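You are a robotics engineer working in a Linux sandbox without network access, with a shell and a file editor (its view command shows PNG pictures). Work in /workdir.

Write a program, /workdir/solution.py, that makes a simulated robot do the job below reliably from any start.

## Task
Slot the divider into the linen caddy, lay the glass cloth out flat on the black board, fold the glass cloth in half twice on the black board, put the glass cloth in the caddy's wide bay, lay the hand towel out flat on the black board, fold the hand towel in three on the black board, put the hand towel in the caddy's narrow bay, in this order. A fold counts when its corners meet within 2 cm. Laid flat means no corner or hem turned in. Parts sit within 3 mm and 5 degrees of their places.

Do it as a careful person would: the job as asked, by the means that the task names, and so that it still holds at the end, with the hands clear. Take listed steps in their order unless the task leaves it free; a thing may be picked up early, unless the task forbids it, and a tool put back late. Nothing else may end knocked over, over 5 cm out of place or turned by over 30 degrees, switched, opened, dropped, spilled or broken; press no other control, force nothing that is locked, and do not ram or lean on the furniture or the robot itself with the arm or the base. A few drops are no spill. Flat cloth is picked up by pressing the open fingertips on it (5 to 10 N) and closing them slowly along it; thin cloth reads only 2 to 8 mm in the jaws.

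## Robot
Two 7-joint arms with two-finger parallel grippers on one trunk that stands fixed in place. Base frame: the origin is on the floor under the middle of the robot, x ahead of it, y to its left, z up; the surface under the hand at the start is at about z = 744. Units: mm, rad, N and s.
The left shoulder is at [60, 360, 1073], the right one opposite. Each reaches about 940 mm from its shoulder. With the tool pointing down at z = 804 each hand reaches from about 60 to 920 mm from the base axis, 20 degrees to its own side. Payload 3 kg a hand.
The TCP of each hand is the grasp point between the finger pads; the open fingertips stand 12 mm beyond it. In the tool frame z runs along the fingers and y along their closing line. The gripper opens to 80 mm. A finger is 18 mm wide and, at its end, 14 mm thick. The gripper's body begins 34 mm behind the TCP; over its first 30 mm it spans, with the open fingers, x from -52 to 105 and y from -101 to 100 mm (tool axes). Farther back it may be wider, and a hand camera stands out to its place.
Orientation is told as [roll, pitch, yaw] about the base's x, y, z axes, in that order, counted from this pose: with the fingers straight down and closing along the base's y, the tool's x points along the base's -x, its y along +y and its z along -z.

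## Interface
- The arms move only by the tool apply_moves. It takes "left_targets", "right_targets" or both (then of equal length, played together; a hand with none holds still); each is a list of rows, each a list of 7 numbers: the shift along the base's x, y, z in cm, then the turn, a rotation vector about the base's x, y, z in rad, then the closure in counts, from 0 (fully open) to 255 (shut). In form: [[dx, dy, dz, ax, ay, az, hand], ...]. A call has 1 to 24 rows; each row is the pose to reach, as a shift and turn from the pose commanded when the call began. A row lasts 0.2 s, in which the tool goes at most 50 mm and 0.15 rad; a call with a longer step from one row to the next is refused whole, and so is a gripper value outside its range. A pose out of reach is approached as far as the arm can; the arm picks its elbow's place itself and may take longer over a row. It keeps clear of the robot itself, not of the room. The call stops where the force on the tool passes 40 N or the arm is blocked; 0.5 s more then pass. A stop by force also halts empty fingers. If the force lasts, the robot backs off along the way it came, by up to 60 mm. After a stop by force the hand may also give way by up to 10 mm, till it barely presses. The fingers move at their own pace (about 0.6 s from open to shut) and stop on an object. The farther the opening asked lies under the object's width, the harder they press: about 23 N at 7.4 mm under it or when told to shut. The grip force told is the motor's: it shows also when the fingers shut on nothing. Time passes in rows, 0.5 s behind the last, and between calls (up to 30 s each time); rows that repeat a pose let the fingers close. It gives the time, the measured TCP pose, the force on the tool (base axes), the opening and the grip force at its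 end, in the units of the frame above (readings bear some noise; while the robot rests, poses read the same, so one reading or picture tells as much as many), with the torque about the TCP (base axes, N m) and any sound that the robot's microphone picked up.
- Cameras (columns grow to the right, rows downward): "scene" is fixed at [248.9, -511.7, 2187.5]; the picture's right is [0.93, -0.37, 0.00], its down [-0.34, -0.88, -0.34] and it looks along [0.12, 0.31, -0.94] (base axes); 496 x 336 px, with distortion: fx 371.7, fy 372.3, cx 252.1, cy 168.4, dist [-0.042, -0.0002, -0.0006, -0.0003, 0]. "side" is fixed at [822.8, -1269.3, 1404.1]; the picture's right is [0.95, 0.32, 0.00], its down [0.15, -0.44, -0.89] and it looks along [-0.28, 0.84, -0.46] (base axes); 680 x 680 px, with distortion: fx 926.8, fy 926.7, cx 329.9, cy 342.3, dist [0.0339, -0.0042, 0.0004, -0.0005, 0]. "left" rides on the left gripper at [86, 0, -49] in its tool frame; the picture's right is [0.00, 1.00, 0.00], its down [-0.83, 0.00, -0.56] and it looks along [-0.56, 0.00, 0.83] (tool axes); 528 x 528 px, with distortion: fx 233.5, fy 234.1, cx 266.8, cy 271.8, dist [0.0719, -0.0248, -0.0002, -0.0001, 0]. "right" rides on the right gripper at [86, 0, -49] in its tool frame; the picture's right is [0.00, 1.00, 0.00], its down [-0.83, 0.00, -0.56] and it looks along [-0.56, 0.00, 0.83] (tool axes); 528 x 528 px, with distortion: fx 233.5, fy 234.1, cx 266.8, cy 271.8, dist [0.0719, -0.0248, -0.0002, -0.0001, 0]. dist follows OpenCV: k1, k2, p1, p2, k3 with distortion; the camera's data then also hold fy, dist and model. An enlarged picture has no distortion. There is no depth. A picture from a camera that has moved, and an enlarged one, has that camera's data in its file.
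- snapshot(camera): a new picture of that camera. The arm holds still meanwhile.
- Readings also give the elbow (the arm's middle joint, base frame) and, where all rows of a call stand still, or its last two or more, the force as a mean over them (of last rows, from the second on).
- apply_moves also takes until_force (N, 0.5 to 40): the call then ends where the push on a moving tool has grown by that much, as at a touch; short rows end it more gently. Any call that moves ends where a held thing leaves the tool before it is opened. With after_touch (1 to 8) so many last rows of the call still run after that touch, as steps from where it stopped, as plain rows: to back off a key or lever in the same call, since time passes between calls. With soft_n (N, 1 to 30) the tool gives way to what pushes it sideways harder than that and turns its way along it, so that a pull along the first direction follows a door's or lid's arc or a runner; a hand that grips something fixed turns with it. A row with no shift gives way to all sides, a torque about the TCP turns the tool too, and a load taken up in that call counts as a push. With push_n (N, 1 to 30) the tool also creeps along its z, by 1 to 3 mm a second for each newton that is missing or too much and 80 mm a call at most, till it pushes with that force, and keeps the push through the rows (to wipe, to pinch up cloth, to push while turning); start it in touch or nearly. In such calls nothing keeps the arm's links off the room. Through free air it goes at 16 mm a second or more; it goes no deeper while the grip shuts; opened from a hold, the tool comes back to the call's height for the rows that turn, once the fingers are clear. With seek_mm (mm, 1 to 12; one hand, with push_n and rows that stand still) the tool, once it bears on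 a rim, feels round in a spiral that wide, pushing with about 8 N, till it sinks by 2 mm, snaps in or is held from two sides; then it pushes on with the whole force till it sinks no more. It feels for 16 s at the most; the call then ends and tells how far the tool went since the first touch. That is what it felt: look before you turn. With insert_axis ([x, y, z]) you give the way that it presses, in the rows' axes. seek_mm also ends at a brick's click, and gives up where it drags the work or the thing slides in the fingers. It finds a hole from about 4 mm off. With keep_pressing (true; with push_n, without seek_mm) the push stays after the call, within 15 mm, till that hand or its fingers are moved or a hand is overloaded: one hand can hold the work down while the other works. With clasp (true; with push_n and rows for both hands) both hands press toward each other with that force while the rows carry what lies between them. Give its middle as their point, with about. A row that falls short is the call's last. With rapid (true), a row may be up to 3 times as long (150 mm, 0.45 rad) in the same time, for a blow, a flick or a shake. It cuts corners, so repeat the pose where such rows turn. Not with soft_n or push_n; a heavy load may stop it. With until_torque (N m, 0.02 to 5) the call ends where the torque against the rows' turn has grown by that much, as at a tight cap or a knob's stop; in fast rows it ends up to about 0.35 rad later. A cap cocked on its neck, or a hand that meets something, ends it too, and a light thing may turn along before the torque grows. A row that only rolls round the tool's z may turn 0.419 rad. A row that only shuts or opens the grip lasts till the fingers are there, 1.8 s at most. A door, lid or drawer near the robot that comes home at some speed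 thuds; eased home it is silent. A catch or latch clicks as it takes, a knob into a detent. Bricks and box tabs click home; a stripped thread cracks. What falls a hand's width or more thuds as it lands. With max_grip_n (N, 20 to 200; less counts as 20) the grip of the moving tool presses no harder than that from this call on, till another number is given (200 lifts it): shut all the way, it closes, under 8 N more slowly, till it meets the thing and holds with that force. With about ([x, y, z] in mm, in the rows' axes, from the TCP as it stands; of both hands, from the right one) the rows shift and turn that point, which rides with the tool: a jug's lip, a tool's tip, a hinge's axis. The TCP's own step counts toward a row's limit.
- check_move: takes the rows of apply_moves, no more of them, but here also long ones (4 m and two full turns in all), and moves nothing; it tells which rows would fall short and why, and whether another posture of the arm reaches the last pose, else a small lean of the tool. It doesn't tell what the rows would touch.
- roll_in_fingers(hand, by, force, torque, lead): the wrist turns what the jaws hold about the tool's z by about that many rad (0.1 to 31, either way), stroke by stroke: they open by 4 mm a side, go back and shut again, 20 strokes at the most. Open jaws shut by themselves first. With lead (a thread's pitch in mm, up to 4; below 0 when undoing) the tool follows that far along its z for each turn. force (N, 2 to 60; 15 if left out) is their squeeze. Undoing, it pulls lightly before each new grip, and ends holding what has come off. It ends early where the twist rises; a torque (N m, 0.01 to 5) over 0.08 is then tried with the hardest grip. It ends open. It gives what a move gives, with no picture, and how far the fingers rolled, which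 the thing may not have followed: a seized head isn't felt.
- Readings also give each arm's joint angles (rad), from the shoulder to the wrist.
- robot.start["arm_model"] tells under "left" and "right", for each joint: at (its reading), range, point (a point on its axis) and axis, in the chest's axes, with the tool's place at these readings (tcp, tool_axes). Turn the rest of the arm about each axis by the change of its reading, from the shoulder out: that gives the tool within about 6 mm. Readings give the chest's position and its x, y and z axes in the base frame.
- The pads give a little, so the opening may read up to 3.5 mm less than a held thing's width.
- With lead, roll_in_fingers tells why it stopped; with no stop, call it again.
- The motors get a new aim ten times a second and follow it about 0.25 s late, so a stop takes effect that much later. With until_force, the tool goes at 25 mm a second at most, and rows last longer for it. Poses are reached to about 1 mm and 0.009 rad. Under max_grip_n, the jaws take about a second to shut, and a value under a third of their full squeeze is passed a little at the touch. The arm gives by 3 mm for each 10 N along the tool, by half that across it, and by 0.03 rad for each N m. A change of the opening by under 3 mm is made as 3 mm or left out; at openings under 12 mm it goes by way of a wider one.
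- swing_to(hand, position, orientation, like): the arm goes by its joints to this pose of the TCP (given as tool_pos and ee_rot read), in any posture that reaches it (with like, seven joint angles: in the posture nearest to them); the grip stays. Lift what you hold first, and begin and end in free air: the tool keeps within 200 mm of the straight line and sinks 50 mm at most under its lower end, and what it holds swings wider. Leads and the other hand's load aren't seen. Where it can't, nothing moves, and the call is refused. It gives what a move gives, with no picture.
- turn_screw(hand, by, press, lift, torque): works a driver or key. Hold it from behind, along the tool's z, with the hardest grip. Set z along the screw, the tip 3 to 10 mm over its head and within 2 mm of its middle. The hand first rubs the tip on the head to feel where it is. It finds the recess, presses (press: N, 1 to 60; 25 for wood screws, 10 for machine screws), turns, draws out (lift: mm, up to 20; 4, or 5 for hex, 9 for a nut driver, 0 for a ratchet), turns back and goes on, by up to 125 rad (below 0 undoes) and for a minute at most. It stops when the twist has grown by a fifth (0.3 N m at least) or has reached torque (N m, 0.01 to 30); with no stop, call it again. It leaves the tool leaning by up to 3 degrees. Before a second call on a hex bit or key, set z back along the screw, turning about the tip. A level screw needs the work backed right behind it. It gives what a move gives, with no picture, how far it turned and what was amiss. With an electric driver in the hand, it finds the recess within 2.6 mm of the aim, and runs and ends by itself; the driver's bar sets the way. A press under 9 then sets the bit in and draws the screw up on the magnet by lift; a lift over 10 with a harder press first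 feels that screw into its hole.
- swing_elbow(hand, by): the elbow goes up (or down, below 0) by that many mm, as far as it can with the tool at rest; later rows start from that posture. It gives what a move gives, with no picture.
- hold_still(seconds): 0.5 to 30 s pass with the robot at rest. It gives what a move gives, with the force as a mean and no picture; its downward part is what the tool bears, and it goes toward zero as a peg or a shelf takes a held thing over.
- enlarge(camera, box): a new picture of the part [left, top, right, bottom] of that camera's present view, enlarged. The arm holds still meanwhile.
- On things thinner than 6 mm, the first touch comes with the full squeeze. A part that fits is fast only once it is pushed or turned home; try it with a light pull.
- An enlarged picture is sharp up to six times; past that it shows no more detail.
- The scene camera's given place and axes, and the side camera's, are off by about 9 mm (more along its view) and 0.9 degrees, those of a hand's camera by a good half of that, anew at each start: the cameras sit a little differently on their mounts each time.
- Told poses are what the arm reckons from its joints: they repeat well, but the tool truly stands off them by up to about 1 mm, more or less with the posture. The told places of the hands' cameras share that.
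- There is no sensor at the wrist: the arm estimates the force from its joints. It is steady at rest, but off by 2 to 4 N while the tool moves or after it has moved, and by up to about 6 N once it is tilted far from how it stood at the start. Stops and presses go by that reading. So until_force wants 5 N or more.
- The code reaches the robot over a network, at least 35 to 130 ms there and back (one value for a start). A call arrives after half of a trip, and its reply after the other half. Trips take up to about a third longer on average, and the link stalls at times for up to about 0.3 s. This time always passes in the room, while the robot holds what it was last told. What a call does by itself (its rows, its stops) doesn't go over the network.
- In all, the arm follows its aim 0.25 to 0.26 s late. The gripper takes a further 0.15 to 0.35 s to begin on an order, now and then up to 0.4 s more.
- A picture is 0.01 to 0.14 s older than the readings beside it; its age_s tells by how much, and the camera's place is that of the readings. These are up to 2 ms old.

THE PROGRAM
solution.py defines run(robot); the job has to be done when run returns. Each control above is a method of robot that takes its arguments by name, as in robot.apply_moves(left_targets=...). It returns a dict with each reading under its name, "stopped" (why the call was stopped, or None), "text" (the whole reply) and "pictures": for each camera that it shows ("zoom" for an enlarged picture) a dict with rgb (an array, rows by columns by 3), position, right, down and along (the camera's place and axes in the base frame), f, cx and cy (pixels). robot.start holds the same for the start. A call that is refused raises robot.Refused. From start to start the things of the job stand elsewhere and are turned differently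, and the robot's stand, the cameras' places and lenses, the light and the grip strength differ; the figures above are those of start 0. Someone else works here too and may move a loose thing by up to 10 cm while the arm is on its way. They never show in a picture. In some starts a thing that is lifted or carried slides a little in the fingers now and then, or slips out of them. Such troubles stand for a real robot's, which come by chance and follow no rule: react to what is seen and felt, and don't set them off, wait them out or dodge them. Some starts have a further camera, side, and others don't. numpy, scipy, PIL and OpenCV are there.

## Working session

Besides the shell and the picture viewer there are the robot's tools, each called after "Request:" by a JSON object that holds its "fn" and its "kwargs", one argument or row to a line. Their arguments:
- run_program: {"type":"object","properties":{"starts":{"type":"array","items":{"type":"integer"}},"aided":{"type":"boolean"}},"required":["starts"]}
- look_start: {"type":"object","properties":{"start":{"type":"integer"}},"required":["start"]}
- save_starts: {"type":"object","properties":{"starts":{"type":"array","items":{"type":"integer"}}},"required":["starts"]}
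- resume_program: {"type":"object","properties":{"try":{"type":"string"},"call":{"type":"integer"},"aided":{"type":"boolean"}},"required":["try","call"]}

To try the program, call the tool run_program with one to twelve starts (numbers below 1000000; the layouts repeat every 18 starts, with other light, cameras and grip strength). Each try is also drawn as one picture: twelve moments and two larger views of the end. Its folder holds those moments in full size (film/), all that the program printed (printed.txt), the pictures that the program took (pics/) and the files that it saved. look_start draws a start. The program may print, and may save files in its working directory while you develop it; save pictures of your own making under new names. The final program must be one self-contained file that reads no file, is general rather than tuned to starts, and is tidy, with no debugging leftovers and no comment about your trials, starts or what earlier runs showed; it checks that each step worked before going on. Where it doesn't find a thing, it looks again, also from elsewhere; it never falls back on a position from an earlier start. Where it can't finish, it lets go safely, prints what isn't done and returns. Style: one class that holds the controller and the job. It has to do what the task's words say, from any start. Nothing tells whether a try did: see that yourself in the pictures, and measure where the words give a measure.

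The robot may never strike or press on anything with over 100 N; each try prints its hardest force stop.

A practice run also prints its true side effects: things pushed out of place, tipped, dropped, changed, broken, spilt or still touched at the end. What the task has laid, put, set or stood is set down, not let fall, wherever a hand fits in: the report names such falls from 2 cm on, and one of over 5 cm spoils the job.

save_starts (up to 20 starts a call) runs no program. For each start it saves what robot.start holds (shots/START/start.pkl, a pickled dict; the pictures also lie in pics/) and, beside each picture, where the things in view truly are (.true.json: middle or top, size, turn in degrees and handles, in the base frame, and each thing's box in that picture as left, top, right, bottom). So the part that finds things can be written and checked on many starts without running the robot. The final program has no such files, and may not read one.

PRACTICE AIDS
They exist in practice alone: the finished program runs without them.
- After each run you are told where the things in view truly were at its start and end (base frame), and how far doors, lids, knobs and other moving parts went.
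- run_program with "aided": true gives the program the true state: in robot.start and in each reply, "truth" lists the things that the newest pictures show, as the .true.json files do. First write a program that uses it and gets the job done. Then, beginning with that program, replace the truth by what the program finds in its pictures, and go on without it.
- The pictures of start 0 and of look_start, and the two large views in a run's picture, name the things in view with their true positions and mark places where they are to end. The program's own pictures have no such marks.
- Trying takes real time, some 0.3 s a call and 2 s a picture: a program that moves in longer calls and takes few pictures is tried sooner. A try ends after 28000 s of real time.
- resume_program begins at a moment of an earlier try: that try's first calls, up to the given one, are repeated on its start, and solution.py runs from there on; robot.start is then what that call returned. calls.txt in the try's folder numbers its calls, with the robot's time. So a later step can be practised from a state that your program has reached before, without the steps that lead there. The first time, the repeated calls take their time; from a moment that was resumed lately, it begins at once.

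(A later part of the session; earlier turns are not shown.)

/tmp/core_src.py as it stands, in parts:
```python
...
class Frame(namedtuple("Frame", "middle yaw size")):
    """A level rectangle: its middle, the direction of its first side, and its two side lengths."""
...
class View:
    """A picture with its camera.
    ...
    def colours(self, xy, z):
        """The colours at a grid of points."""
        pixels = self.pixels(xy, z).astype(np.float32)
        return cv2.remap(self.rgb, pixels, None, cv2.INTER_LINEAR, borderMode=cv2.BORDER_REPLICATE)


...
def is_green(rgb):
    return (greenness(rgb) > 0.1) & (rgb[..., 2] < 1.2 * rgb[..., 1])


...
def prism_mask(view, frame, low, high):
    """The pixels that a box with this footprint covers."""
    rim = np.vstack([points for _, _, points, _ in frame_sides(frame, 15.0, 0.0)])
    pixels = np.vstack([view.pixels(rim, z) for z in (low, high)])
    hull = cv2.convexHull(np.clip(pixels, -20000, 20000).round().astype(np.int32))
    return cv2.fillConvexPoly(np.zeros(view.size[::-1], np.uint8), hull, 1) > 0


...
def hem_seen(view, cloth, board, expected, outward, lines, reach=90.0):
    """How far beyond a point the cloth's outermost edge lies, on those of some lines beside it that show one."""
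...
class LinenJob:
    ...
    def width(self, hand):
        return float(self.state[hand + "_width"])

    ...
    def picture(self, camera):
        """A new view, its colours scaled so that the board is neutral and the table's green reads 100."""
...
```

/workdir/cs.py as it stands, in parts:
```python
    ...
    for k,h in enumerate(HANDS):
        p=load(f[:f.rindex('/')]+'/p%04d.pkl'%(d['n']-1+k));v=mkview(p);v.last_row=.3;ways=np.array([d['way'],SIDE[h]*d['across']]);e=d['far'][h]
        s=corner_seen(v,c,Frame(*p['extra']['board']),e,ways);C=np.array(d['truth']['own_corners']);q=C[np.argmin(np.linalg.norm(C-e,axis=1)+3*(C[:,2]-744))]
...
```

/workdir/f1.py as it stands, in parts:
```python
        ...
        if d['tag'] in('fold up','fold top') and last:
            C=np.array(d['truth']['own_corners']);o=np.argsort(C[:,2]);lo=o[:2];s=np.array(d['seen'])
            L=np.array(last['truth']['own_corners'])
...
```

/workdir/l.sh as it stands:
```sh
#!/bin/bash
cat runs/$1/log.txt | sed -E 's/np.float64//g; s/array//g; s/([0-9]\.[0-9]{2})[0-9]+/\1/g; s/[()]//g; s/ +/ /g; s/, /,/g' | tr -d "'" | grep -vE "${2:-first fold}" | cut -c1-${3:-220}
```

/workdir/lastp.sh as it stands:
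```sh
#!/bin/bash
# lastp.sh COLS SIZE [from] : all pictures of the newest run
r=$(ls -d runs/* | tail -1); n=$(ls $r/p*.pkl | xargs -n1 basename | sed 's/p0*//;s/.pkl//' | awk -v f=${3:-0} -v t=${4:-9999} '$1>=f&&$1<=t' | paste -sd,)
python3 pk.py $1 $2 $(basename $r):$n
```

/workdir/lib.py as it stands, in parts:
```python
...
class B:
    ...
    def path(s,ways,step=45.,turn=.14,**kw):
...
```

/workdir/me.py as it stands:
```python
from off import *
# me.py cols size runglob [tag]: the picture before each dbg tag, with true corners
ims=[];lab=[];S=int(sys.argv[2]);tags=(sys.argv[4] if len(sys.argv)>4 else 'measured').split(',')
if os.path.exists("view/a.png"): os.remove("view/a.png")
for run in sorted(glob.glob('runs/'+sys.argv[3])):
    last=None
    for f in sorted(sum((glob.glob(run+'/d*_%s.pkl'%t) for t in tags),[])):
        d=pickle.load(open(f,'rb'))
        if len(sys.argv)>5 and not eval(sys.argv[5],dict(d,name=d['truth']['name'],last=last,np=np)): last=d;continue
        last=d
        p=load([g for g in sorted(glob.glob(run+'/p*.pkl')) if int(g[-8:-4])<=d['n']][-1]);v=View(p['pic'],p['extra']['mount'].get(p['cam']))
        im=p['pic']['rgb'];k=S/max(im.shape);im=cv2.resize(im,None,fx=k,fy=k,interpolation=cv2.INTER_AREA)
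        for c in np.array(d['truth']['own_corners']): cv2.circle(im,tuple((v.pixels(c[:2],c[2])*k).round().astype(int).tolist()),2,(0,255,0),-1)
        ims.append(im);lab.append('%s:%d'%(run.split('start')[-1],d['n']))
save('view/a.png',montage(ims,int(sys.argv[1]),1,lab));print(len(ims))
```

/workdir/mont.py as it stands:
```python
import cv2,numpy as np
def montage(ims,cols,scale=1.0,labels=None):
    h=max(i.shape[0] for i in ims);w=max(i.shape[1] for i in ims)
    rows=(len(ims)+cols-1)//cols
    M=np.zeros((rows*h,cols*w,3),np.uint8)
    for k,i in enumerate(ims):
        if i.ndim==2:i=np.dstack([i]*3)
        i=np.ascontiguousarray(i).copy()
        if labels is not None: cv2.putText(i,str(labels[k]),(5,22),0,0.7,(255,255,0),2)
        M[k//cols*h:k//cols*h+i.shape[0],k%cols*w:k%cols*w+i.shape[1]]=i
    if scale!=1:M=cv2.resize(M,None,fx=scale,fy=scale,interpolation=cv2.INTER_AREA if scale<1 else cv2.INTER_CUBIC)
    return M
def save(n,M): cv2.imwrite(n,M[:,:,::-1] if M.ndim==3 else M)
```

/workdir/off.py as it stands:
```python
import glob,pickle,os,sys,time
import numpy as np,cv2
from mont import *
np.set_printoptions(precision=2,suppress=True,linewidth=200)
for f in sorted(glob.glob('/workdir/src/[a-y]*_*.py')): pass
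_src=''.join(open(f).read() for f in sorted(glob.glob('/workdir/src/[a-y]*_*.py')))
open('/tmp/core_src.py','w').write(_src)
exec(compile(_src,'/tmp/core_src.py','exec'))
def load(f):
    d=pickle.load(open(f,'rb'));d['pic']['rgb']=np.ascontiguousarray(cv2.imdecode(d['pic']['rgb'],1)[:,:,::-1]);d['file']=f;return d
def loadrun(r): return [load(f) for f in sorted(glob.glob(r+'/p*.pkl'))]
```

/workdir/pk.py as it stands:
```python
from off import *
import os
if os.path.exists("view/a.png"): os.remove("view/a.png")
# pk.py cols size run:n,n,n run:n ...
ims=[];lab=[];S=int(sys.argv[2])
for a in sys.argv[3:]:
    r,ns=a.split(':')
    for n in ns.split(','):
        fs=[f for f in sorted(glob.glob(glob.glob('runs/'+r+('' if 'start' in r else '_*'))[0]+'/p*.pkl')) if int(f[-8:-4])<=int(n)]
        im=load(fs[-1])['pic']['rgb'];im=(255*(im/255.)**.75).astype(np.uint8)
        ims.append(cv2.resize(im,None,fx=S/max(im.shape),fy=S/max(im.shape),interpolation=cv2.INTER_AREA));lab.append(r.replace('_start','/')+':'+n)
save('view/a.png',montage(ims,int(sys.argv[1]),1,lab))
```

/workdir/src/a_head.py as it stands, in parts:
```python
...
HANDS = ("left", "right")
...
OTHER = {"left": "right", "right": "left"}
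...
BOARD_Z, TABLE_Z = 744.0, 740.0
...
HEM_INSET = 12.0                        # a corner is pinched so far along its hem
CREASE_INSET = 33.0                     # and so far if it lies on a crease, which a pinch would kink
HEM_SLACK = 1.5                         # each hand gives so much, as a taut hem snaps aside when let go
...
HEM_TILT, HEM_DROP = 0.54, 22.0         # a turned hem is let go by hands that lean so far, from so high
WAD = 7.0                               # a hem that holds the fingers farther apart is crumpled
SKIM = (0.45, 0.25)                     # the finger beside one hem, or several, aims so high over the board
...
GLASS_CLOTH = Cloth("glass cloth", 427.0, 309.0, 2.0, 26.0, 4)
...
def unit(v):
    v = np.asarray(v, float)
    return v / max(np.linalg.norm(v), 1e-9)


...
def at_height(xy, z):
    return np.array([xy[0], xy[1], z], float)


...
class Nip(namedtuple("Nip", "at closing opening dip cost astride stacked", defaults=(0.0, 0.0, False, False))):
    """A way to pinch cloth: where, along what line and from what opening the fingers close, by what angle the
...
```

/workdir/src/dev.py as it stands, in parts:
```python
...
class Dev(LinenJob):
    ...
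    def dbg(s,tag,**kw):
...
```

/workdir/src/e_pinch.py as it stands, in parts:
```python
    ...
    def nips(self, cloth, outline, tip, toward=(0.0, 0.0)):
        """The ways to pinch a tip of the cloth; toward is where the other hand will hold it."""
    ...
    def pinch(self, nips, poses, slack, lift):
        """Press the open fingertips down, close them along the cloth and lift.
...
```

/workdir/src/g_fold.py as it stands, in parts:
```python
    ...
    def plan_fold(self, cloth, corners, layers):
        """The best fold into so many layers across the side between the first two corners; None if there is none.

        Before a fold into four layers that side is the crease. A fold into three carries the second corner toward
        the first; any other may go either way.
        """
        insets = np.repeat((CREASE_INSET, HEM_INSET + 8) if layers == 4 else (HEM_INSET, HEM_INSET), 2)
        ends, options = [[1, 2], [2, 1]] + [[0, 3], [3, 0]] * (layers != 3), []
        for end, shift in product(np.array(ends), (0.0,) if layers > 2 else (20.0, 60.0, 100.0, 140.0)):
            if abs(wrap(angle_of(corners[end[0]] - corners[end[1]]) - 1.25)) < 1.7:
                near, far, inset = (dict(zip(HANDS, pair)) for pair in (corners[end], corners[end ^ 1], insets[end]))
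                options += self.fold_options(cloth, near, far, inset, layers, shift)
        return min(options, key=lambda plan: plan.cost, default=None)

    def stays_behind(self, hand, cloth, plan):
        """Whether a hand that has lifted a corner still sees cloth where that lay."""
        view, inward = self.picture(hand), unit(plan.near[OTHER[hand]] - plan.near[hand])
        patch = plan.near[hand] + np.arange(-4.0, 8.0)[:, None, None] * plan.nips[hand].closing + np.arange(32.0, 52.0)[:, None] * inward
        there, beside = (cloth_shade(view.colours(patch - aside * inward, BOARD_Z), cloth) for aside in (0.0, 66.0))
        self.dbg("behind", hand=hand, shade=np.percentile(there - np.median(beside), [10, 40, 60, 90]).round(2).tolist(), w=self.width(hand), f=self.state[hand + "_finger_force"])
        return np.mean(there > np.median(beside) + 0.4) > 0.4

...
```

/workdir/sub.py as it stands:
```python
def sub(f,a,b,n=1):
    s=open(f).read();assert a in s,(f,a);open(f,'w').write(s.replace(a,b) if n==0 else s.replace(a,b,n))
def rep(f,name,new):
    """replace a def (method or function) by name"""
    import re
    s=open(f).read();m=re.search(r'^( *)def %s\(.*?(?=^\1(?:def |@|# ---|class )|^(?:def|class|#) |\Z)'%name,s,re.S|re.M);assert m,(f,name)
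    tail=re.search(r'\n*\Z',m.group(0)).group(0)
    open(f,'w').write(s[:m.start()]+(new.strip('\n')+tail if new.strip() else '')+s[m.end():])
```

Request:
{"fn": "resume_program", "kwargs": {
  "try": "091_start69",
  "call": 185,
  "aided": true
}}

```text
start 69: the program ran to its end; ended at 371 s after 48 calls; force stops 0; side effects: none; picture: runs/098_start69/film.png
truly, at the start (base frame, mm): divider middle [805.0, -633.0, 766.0], turned -20.0 degrees; glass cloth middle [531.0, 175.0, 768.0], its own corners [[546.0, 149.0, 741.0], [544.0, 69.0, 761.0], [598.0, 175.0, 741.0], [450.0, 274.0, 741.0]], 14% lying open; black board top [625.0, -222.0, 744.0], turned -90.0 degrees; caddy's wide bay top [530.0, -736.0, 746.0], turned -90.0 degrees; hand towel middle [808.0, 131.0, 761.0], its own corners [[830.0, 114.0, 743.0], [801.0, 19.0, 768.0], [858.0, 46.0, 752.0], [887.0, 229.0, 749.0]], 30% lying open; caddy's narrow bay top [530.0, -551.0, 746.0], turned -90.0 degrees; linen caddy middle [530.0, -655.0, 767.0], turned -90.0 degrees
truly, at the end (base frame, mm): divider middle [531.0, -631.0, 772.0], turned -90.0 degrees; glass cloth middle [646.0, -163.0, 748.0], its own corners [[697.0, -276.0, 750.0], [687.0, -283.0, 754.0], [687.0, -281.0, 745.0], [683.0, -262.0, 764.0]], 26% lying open; black board top [625.0, -222.0, 744.0], turned -90.0 degrees; caddy's wide bay top [531.0, -735.0, 746.0], turned -90.0 degrees; hand towel middle [634.0, 186.0, 755.0], its own corners [[529.0, 128.0, 747.0], [541.0, 156.0, 753.0], [674.0, 96.0, 746.0], [567.0, 229.0, 743.0]], 31% lying open; caddy's narrow bay top [531.0, -550.0, 746.0], turned -90.0 degrees
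```

```bash
cd /workdir; ./l.sh '098*' xxxx 230; python3 nt.py '098*' 'fold and len(ids)==2'; ./lastp.sh 4 400 18
```

```text
[4 326|5] DBG measured {layers: 2,size: [215.,312.],errors: [ 1.9,2. ,-3. ,10. ],blunt: 7.27,strays: 5.44} [[409,-202,755],[637,-396,757],[641,-397,745],[404,-193,745]] 0.51
[4 326|5] second fold None
[8 336|30] slid [ 595.8 -163.4 746.4] [ 0.8 -3.5 7.4]
[14 340|42] DBG measured {layers: 2,size: [215.,312.],errors: [ 2.6,2.5,-3.8,7.1],blunt: 7.42,strays: 6.18} [[409,-245,755],[705,-286,757],[709,-285,745],[399,-240,745]] 0.5
[14 340|42] second fold 1.81
[17 344|49] DBG pair {shown: 1.0,count: 996} [[409,-245,755],[705,-286,757],[709,-285,745],[399,-240,745]] 0.5
[22 352|76] felt {left: 1.0,1.6,right: 1.0,2.3}
[23 354|86] pinched [left,True,2.34,8.3,24.0,8.0,right,True,6.74,6.1,24.1,12.1]
[24 355|94] lifted [4.8,2.9]
[28 356|104] DBG behind {hand: right,shade: [0.2,0.24,0.25,0.28],w: 2.9,f: 24.1} [[447,-250,809],[689,-280,757],[692,-280,745],[448,-236,790]] 0.42
[32 359|121] DBG fold up {seen: [[3.0,7.0,14.0],[4.5,2.0,19.0]]} [[544,-262,884],[686,-280,757],[689,-280,745],[545,-248,864]] 0.29
[35 363|149] DBG fold top {seen: [[15.0,1.0,-3.0],[-4.0,-4.0,-7.0]]} [[674,-275,789],[687,-283,754],[687,-281,745],[666,-261,773]] 0.26
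[35 363|149] DBG fold down {way: [ 1. ,-0.1],w: [4.5,2.9],lean: [[-0.2,0.1,0. ],[ 0.1,0.5,-0. ]],goals: {left: [713.5,-99.5,751.9],right: [ 684.2,-258.7,751.9]}} [[674,-275,789],[687,-283,754],[687,-281,745],[666,-261,773]] 0.26
[37 364|159] DBG opened {} [[678,-262,789],[687,-282,755],[687,-281,745],[666,-251,779]] 0.26
[41 366|171] DBG stroked {} [[697,-276,750],[687,-283,754],[687,-281,745],[683,-262,764]] 0.26
[45 368|177] DBG landed {pics: [[528,528],[528,528]]} [[697,-276,750],[687,-283,754],[687,-281,745],[683,-262,764]] 0.26
[48 371|183] DBG measured {layers: 4,size: [158.3,217.7],errors: [ 1.6,-2.2,-4.2,2.3],blunt: 7.12,strays: 6.04} [[697,-276,750],[687,-283,754],[687,-281,745],[683,-262,764]] 0.26
[48 371|183] END
098_start69 17 r z4.1 w 44.5 44.8 44.8 | -16/-15/1 -16/-15/1 -16/-15/1 -16/-15/1 -3/-3/5 || -5/-16/16 -5/-16/16 -9/-16/3 -9/-16/3 -2/-16/24
```

View /workdir/view/a.png

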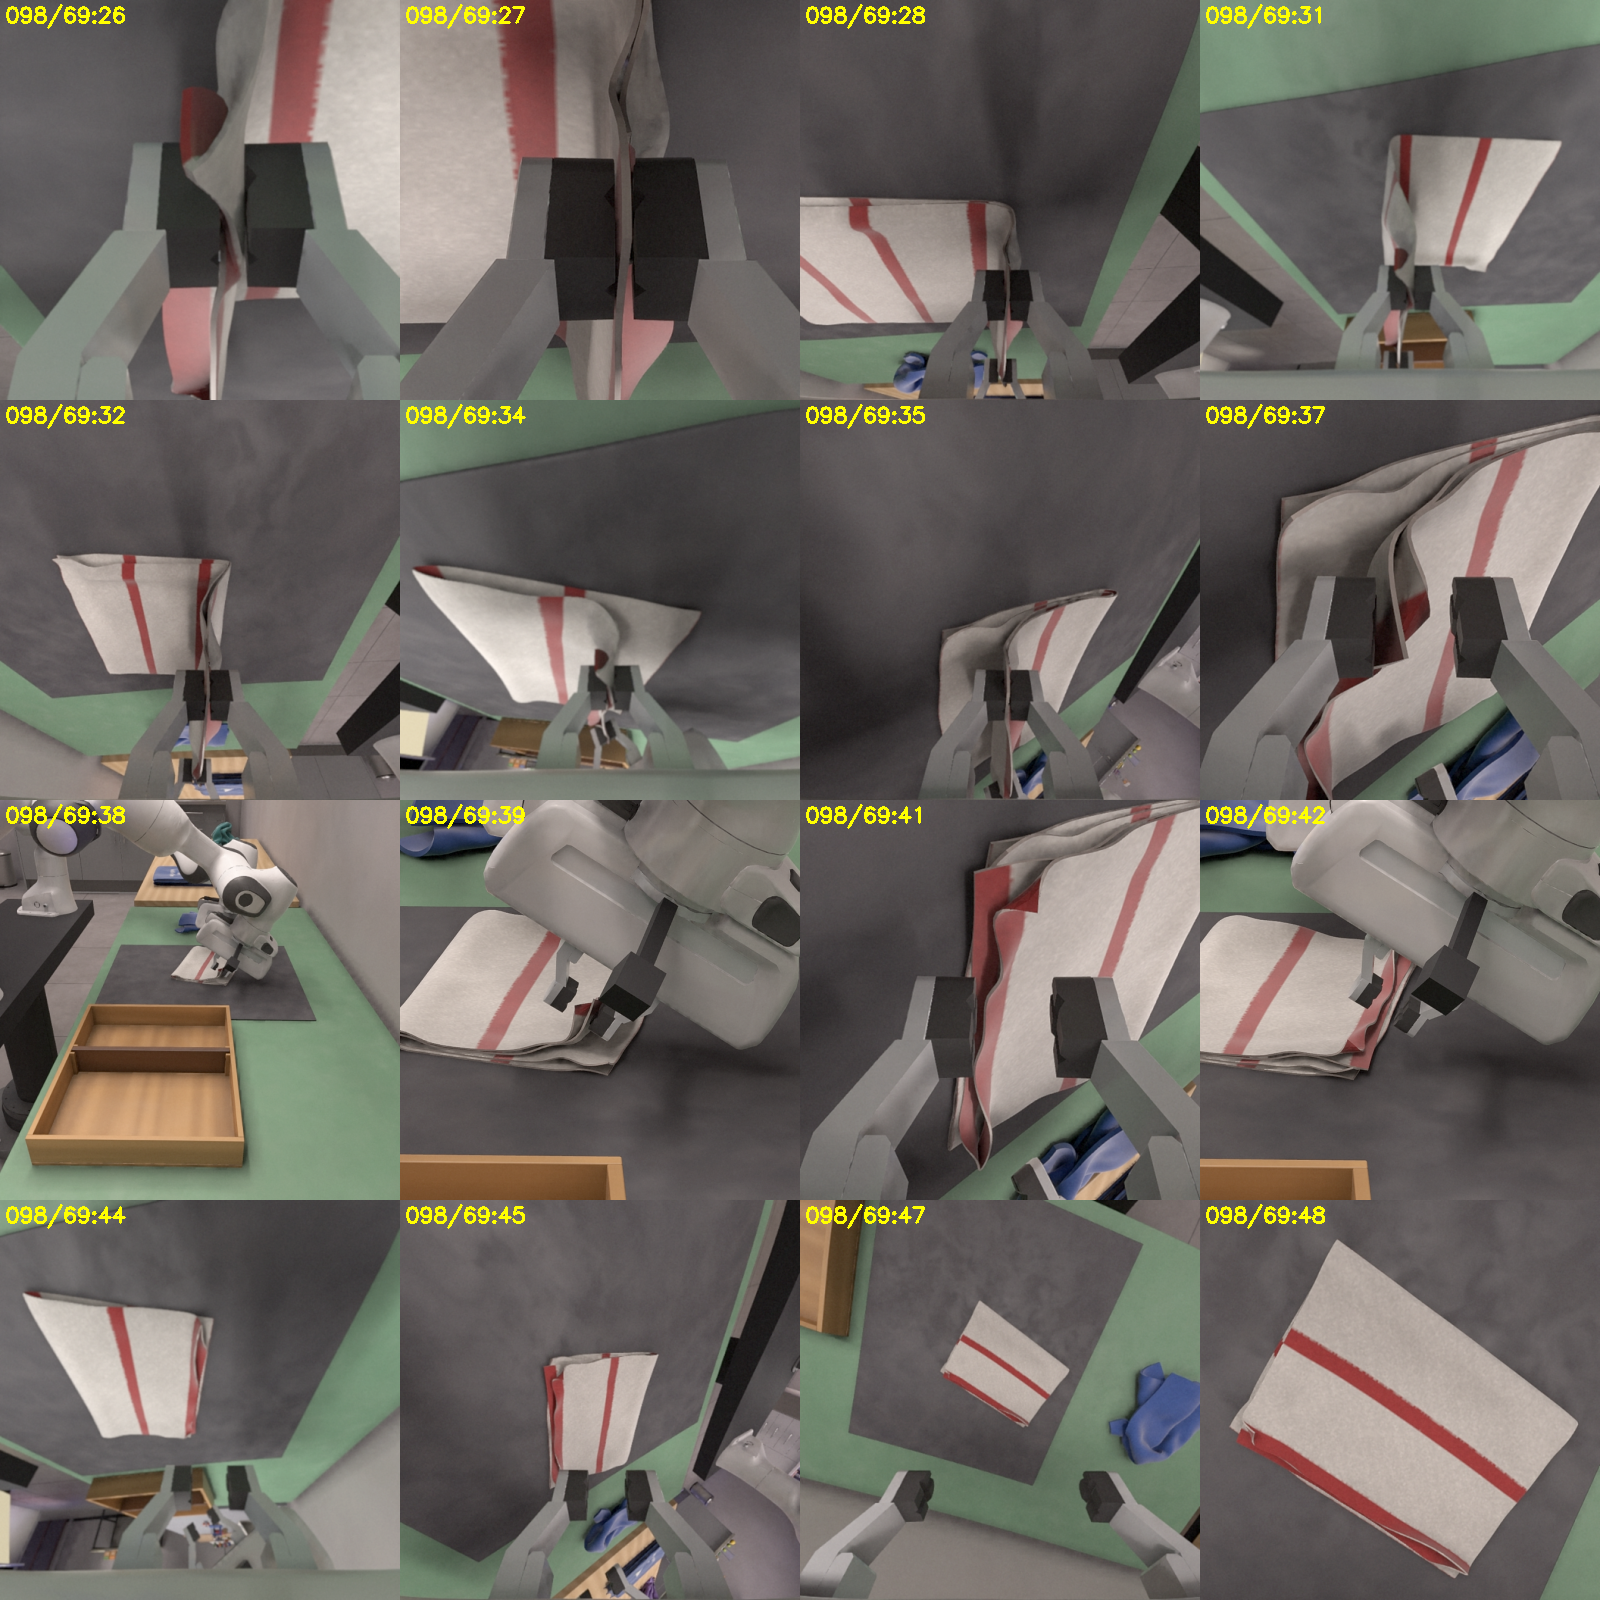

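```bash
cd /workdir && cat off.py | head -40; cat > t20.py <<'E'
from off import *
tiles=[]
for run in sorted(glob.glob('runs/'+sys.argv[1])):
    D=[pickle.load(open(f,'rb')) for f in sorted(glob.glob(run+'/d*.pkl'))]
    for d in D:
        if d['tag']=='pair':P=d
        if d['tag']=='behind' and 'hand' in d:
            h=d['hand'];nip=Nip(*P['nips'][h]);o=Nip(*P['nips'][OTHER[h]]);C=np.array(P['truth']['own_corners']);ids=np.flatnonzero(np.linalg.norm(C[:,:2]-nip.at,axis=1)<55)
            if len(ids)<2:continue
            z=np.array(d['truth']['own_corners'])[ids,2].min()-744
            p=pickle.load(open(run+'/p%04d.pkl'%d['n'],'rb'));v=load(run+'/p%04d.pkl'%d['n'])[0]
            inw=unit(o.at-nip.at)
            g=nip.at+np.arange(-70,50,.5)[None,:,None]*nip.closing+np.arange(-70,50,.5)[:,None,None]*inw
            im=np.clip(v.colours(g,BOARD_Z)*1.3,0,255).astype(np.uint8)[:,:,::-1].copy()
            cv2.circle(im,(140,140),2,(0,255,255),-1)
            cv2.putText(im,'%s %d z%d'%(run[5:].replace('_start','_'),d['n'],z),(2,12),0,.42,(0,255,255) if z>20 else (0,0,255),1);tiles.append(im)
n=8;tiles+=[tiles[0]*0]*(-len(tiles)%n)
cv2.imwrite('view/a.png',np.vstack([np.hstack(tiles[i:i+n]) for i in range(0,len(tiles),n)]))
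E
python3 t20.py '09*'
```

```text
import glob,pickle,os,sys,time
import numpy as np,cv2
from mont import *
np.set_printoptions(precision=2,suppress=True,linewidth=200)
for f in sorted(glob.glob('/workdir/src/[a-y]*_*.py')): pass
_src=''.join(open(f).read() for f in sorted(glob.glob('/workdir/src/[a-y]*_*.py')))
open('/tmp/core_src.py','w').write(_src)
exec(compile(_src,'/tmp/core_src.py','exec'))
def load(f):
    d=pickle.load(open(f,'rb'));d['pic']['rgb']=np.ascontiguousarray(cv2.imdecode(d['pic']['rgb'],1)[:,:,::-1]);d['file']=f;return d
def loadrun(r): return [load(f) for f in sorted(glob.glob(r+'/p*.pkl'))]Traceback (most recent call last):
  File "/workdir/t20.py", line 11, in <module>
    p=pickle.load(open(run+'/p%04d.pkl'%d['n'],'rb'));v=load(run+'/p%04d.pkl'%d['n'])[0]
                                                        ~~~~~~~~~~~~~~~~~~~~~~~~~~~~~^^^
KeyError: 0
```

View /workdir/view/a.png

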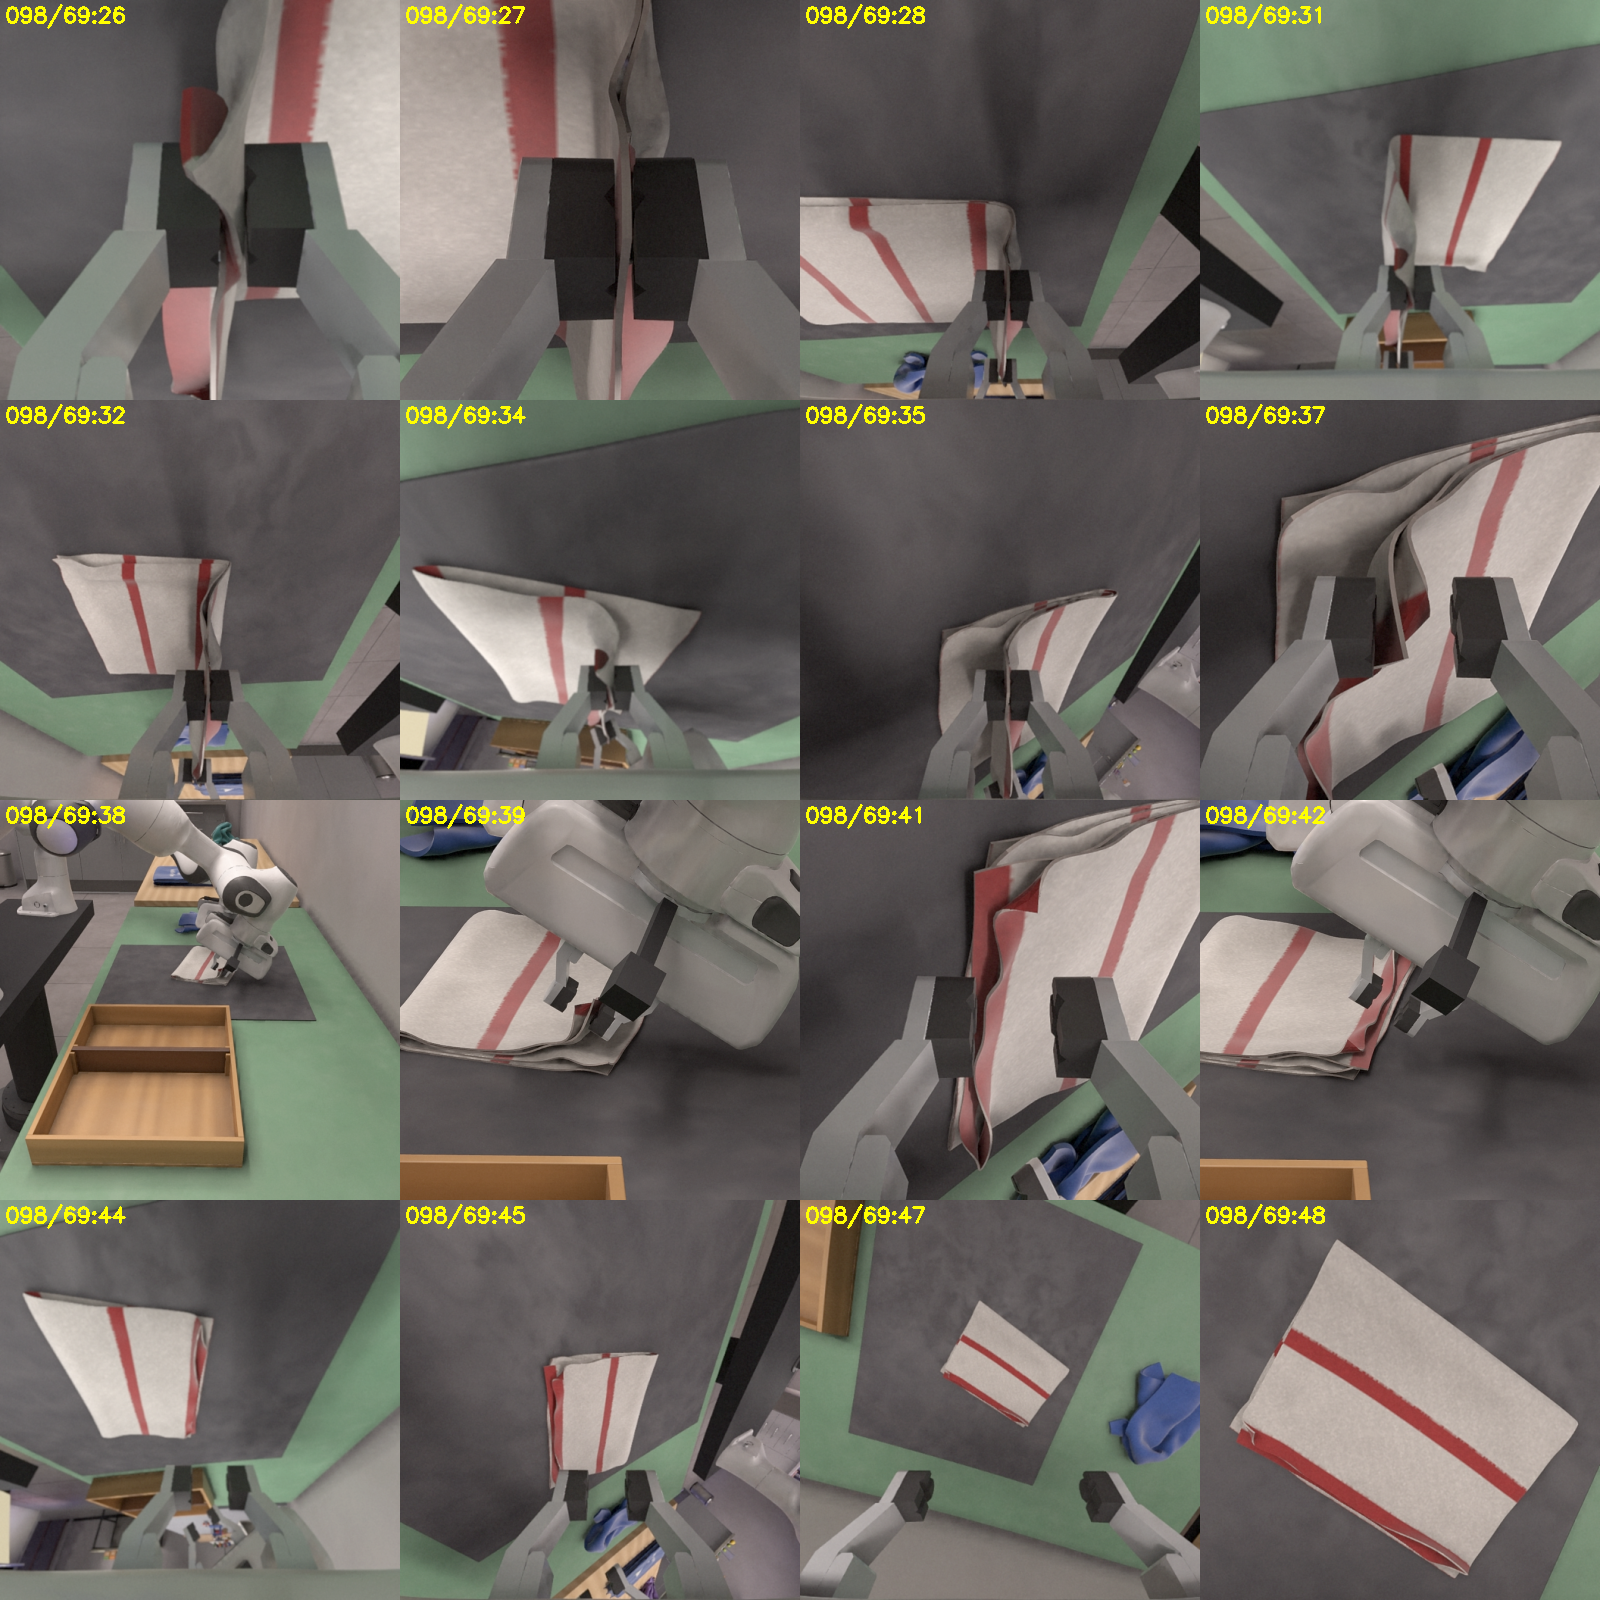

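```bash
cd /workdir && cat >> off.py <<'E'
def vw(run,n):
    """View as the program saw it (zooms take the gain of the previous picture)"""
    d=load(run+'/p%04d.pkl'%n);e=d['extra'];c=d['cam'];v=View(d['pic'],e['mount'].get(c),e['tint'].get(c,1.))
    if d['pic']['f']>245 and c in HANDS:
        for m in range(n-1,n-4,-1):
            if os.path.exists(run+'/p%04d.pkl'%m): v.gain=vw(run,m)[0].gain;break
    else:
        rgb=v.rgb;top=is_green(cv2.blur(rgb,(5,5)))&prism_mask(v,Frame(*e['table']),TABLE_Z,TABLE_Z)
        if top.sum()>200:v.gain=v.gain*100/np.percentile(rgb[top][:,1],60)
    return v,d
def dbgs(run): return sorted((pickle.load(open(f,'rb')) for f in sorted(glob.glob(run+'/d*.pkl'))),key=lambda d:d['n'])
def sheet(tiles,n):
    tiles=tiles+[tiles[0]*0]*(-len(tiles)%n);cv2.imwrite('/workdir/view/a.png',np.vstack([np.hstack(tiles[i:i+n]) for i in range(0,len(tiles),n)]))
E
sed -i "s/p=pickle.load(open(run+'\/p%04d.pkl'%d\['n'\],'rb'));v=load(run+'\/p%04d.pkl'%d\['n'\])\[0\]/v=vw(run,d['n'])[0]/" t20.py; rm view/a.png; python3 t20.py '09*'
```

```text
(no output)
```

View /workdir/view/a.png

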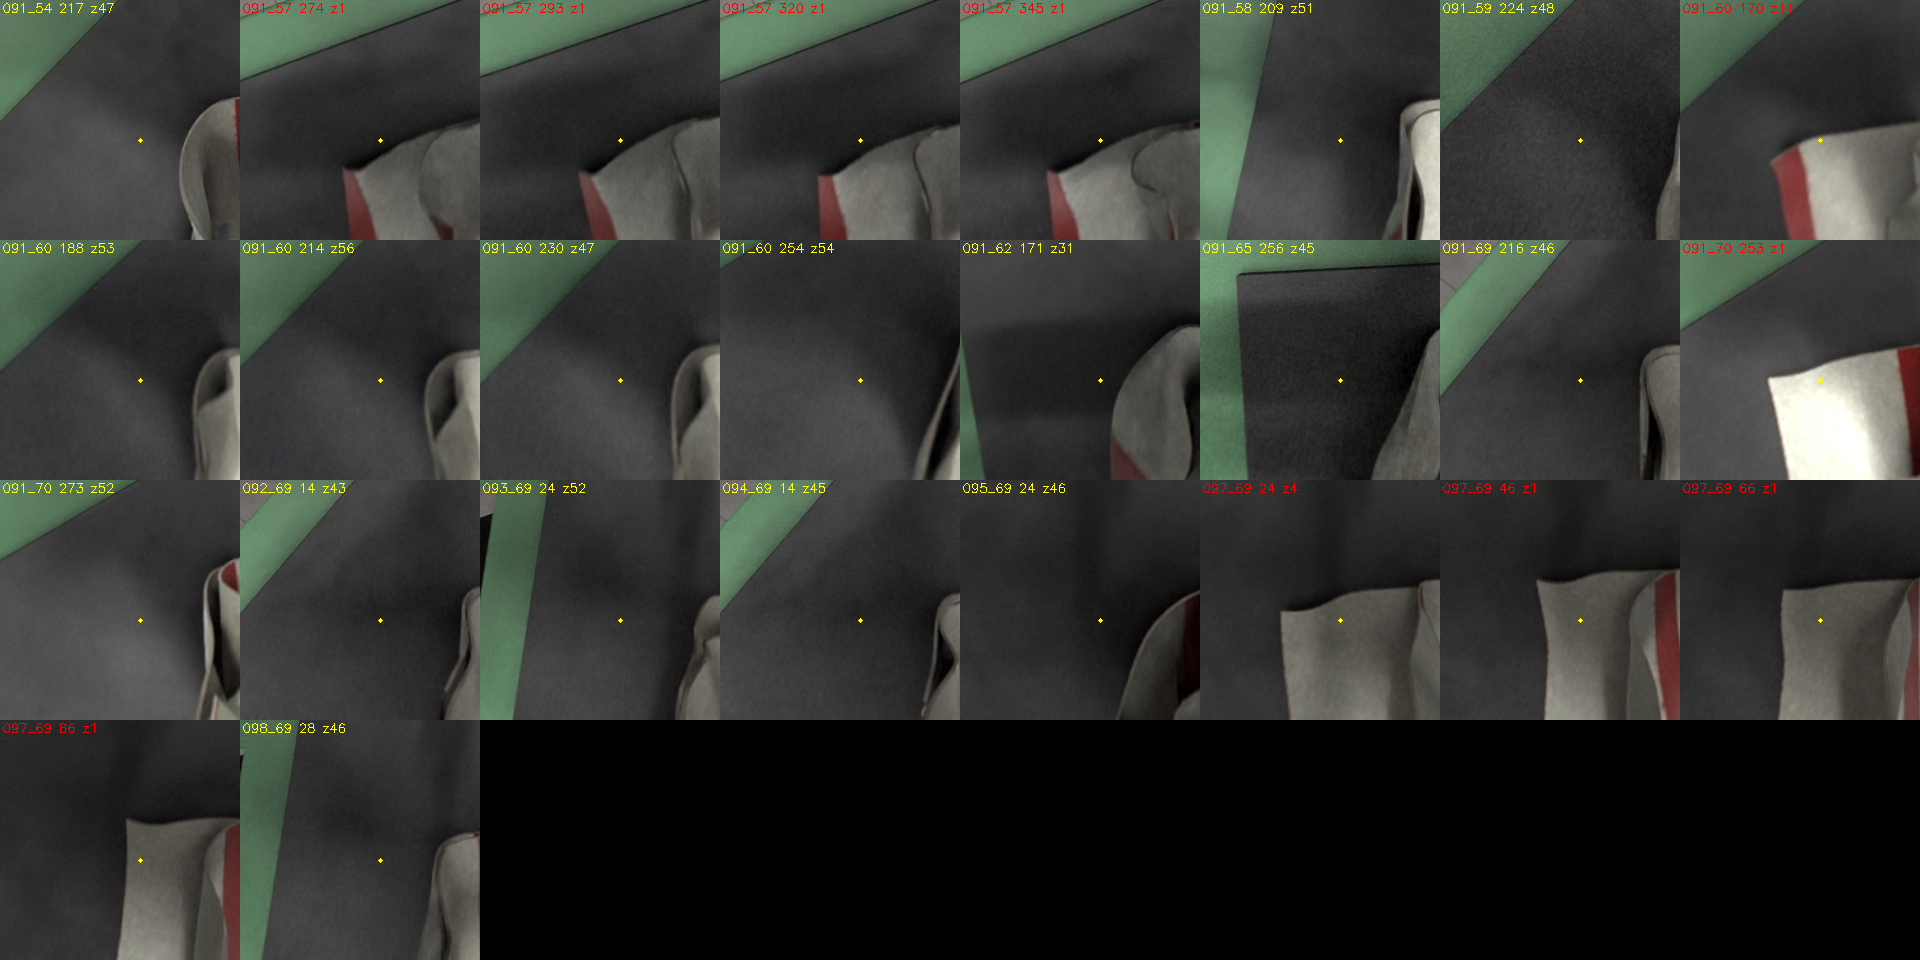

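```bash
cd /workdir && python3 - <<'E'
s=open('t20.py').read().replace("            cv2.circle","            e=hem_seen(v,GLASS_CLOTH,Frame(*vw(run,d['n'])[1]['extra']['board']),at_height(nip.at,BOARD_Z),-nip.closing,np.outer(np.arange(14.,44),inw),45.);print(run[5:],int(z),len(e),np.sum(np.array(e)>0),end=' ; ')\n            cv2.circle")
exec(s)
E
cat > /tmp/p.py <<'E'
from sub import *
A='src/a_head.py';E='src/e_pinch.py';F='src/f_spread.py';G='src/g_fold.py';H='src/h_stow.py'
rep(G,'stays_behind','''    def stays_behind(self, hand, cloth, plan):
        """Whether a hand that has lifted a corner still sees a hem behind the place of its pinch."""
        nip, inward = plan.nips[hand], unit(plan.near[OTHER[hand]] - plan.near[hand])
        hem = hem_seen(self.picture(hand), cloth, self.board, at_height(nip.at, BOARD_Z), -nip.closing, np.outer(np.arange(14.0, 44.0), inward), 50.0)
        self.dbg("behind", hand=hand, count=int(np.sum(np.array(hem) > 0)), w=[self.width(h) for h in HANDS])
        return np.sum(np.array(hem) > 0) > 15
''')
sub(A,'WAD = 7.0','WAD = 9.0')
sub(A,'CREASE_INSET = 33.0                     # and so far if it lies on a crease, which a pinch would kink','DOUBLE_INSETS = (31.0, 28.0)            # and so far on a doubled cloth, from its crease and from its loose side')
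sub(G,'(CREASE_INSET, HEM_INSET + 8)','DOUBLE_INSETS')
E
PYTHONPATH=. python3 /tmp/p.py; python3 t14.py | grep -v '^  h' | cut -c1-150
```

```text
(525, 28)
  g [0 0]0.05 0.1 0.2 0.1 -0.0 [46  2]0.05 (-) shove1.4 2nd 1.2 [ 53 -32]-0.07 gap47 lean[0.12 0.12] carry 0.2 carry 0.2 4.4s
(675, -22)
  g [-25  20]0.00 0.3 0.2 0.0 0.0 [-71  19]-3.14 (-) shove1.5 2nd 1.2 [-119   29]3.02 gap47 lean[0.12 0.12] carry 0.2 carry 0.2 3.5s
(625, -272)
  g [-20  30]0.05 0.4 0.2 0.0 0.1 [-106   25]-3.09 (-) shove-1.4 2nd 2.2 [ 0 66]0.17 gap47 lean[0.18 0.18] carry 0.2 carry 0.2 3.6s
(525, -222)
  g [5 5]0.10 0.1 0.2 0.8 0.1 [-28   1]0.10 (-) shove1.4 2nd 1.3 [-63  79]3.12 gap47 lean[0.12 0.12] carry 0.2 carry 0.2 4.3s
(575, -22)
  g [0 0]0.05 0.1 0.5 0.1 0.0 [6 0]0.05 (-) shove0.9 2nd 1.2 [-86  44]2.49 gap47 lean[0.12 0.12] carry 0.1 carry 0.1 4.4s
(625, 28)
  g [-25 -19]0.00 0.0 0.9 0.4 0.1 [-58 -20]0.00 (-) shove1.4 2nd 1.2 [-119  -20]3.02 gap47 lean[0.12 0.12] carry 0.2 carry 0.2 2.7s
(575, -322)
  g [-5 15]0.15 0.2 1.9 0.2 0.3 [27 19]-2.99 (-) shove-1.7 2nd 1.7 [-113   79]3.12 gap52 lean[0.22 0.08] carry 0.2 carry 0.2 3.8s
(525, -72)
  g [5 0]0.05 0.1 0.1 0.1 0.0 [51  2]0.05 (-) shove0.9 2nd 1.2 [-51  44]2.49 gap47 lean[0.12 0.12] carry 0.1 carry 0.1 3.3s
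(525, -372)
  g [-5 15]0.15 0.2 2.1 0.4 0.6 [27 19]-2.99 (-) shove-1.2 2nd 3.0 [44 46]0.56 gap38 lean[0.25 0.25] carry 0.2 carry 0.2 4.6s
(625, -222)
  g [-20  30]0.05 0.4 0.2 0.0 0.1 [-106   25]-3.09 (4.1) shove1.4 2nd 1.4 [-124   74]3.07 gap52 lean[0.15 0.12] carry 0.2 carry 0.2 3.4s
(525, -272)
  g [ 0 10]0.15 0.2 0.3 0.7 0.2 [-32   5]0.15 (-) shove-1.7 2nd 1.3 [-63  79]3.12 gap47 lean[0.12 0.12] carry 0.2 carry 0.2 4.0sTraceback (most recent call last):
  File "<stdin>", line 2, in <module>
  File "<string>", line 3, in <module>
IndexError: list index out of range
```

```bash
cd /workdir && python3 - '09*' <<'E'
s=open('t20.py').read().replace("            cv2.circle","            e=hem_seen(v,GLASS_CLOTH,Frame(*vw(run,d['n'])[1]['extra']['board']),at_height(nip.at,BOARD_Z),-nip.closing,np.outer(np.arange(14.,44),inw),50.);print(run[-2:],int(z),len(e),np.sum(np.array(e)>0),end=' ; ')\n            cv2.circle")
exec(s)
E
python3 me.py 8 235 '091*' look 2>&1 | tail -3
```

```text
54 47 16 0 ; 57 1 29 29 ; 57 1 28 28 ; 57 1 28 27 ; 57 1 28 28 ; 58 51 29 0 ; 59 48 30 0 ; 60 11 28 28 ; 60 53 30 0 ; 60 56 29 0 ; 60 47 28 0 ; 60 54 30 0 ; 62 31 30 0 ; 65 45 30 0 ; 69 46 24 0 ; 70 1 24 24 ; 70 52 23 0 ; 69 43 23 0 ; 69 52 22 0 ; 69 45 22 0 ; 69 46 21 0 ; 69 4 25 25 ; 69 1 30 30 ; 69 1 30 30 ; 69 1 30 30 ; 69 46 21 0 ; 146
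```

View /workdir/view/a.png

```text
read_image /workdir/view/a.png failed: ret.returncode=1, ret.stderr=b'convert: the picture is 1880x4465 pixels; each side may be at most 4096\n'
```

```bash
cd /workdir && python3 me.py 13 150 '091*' look 2>&1 | tail -3
```

```text
146
```

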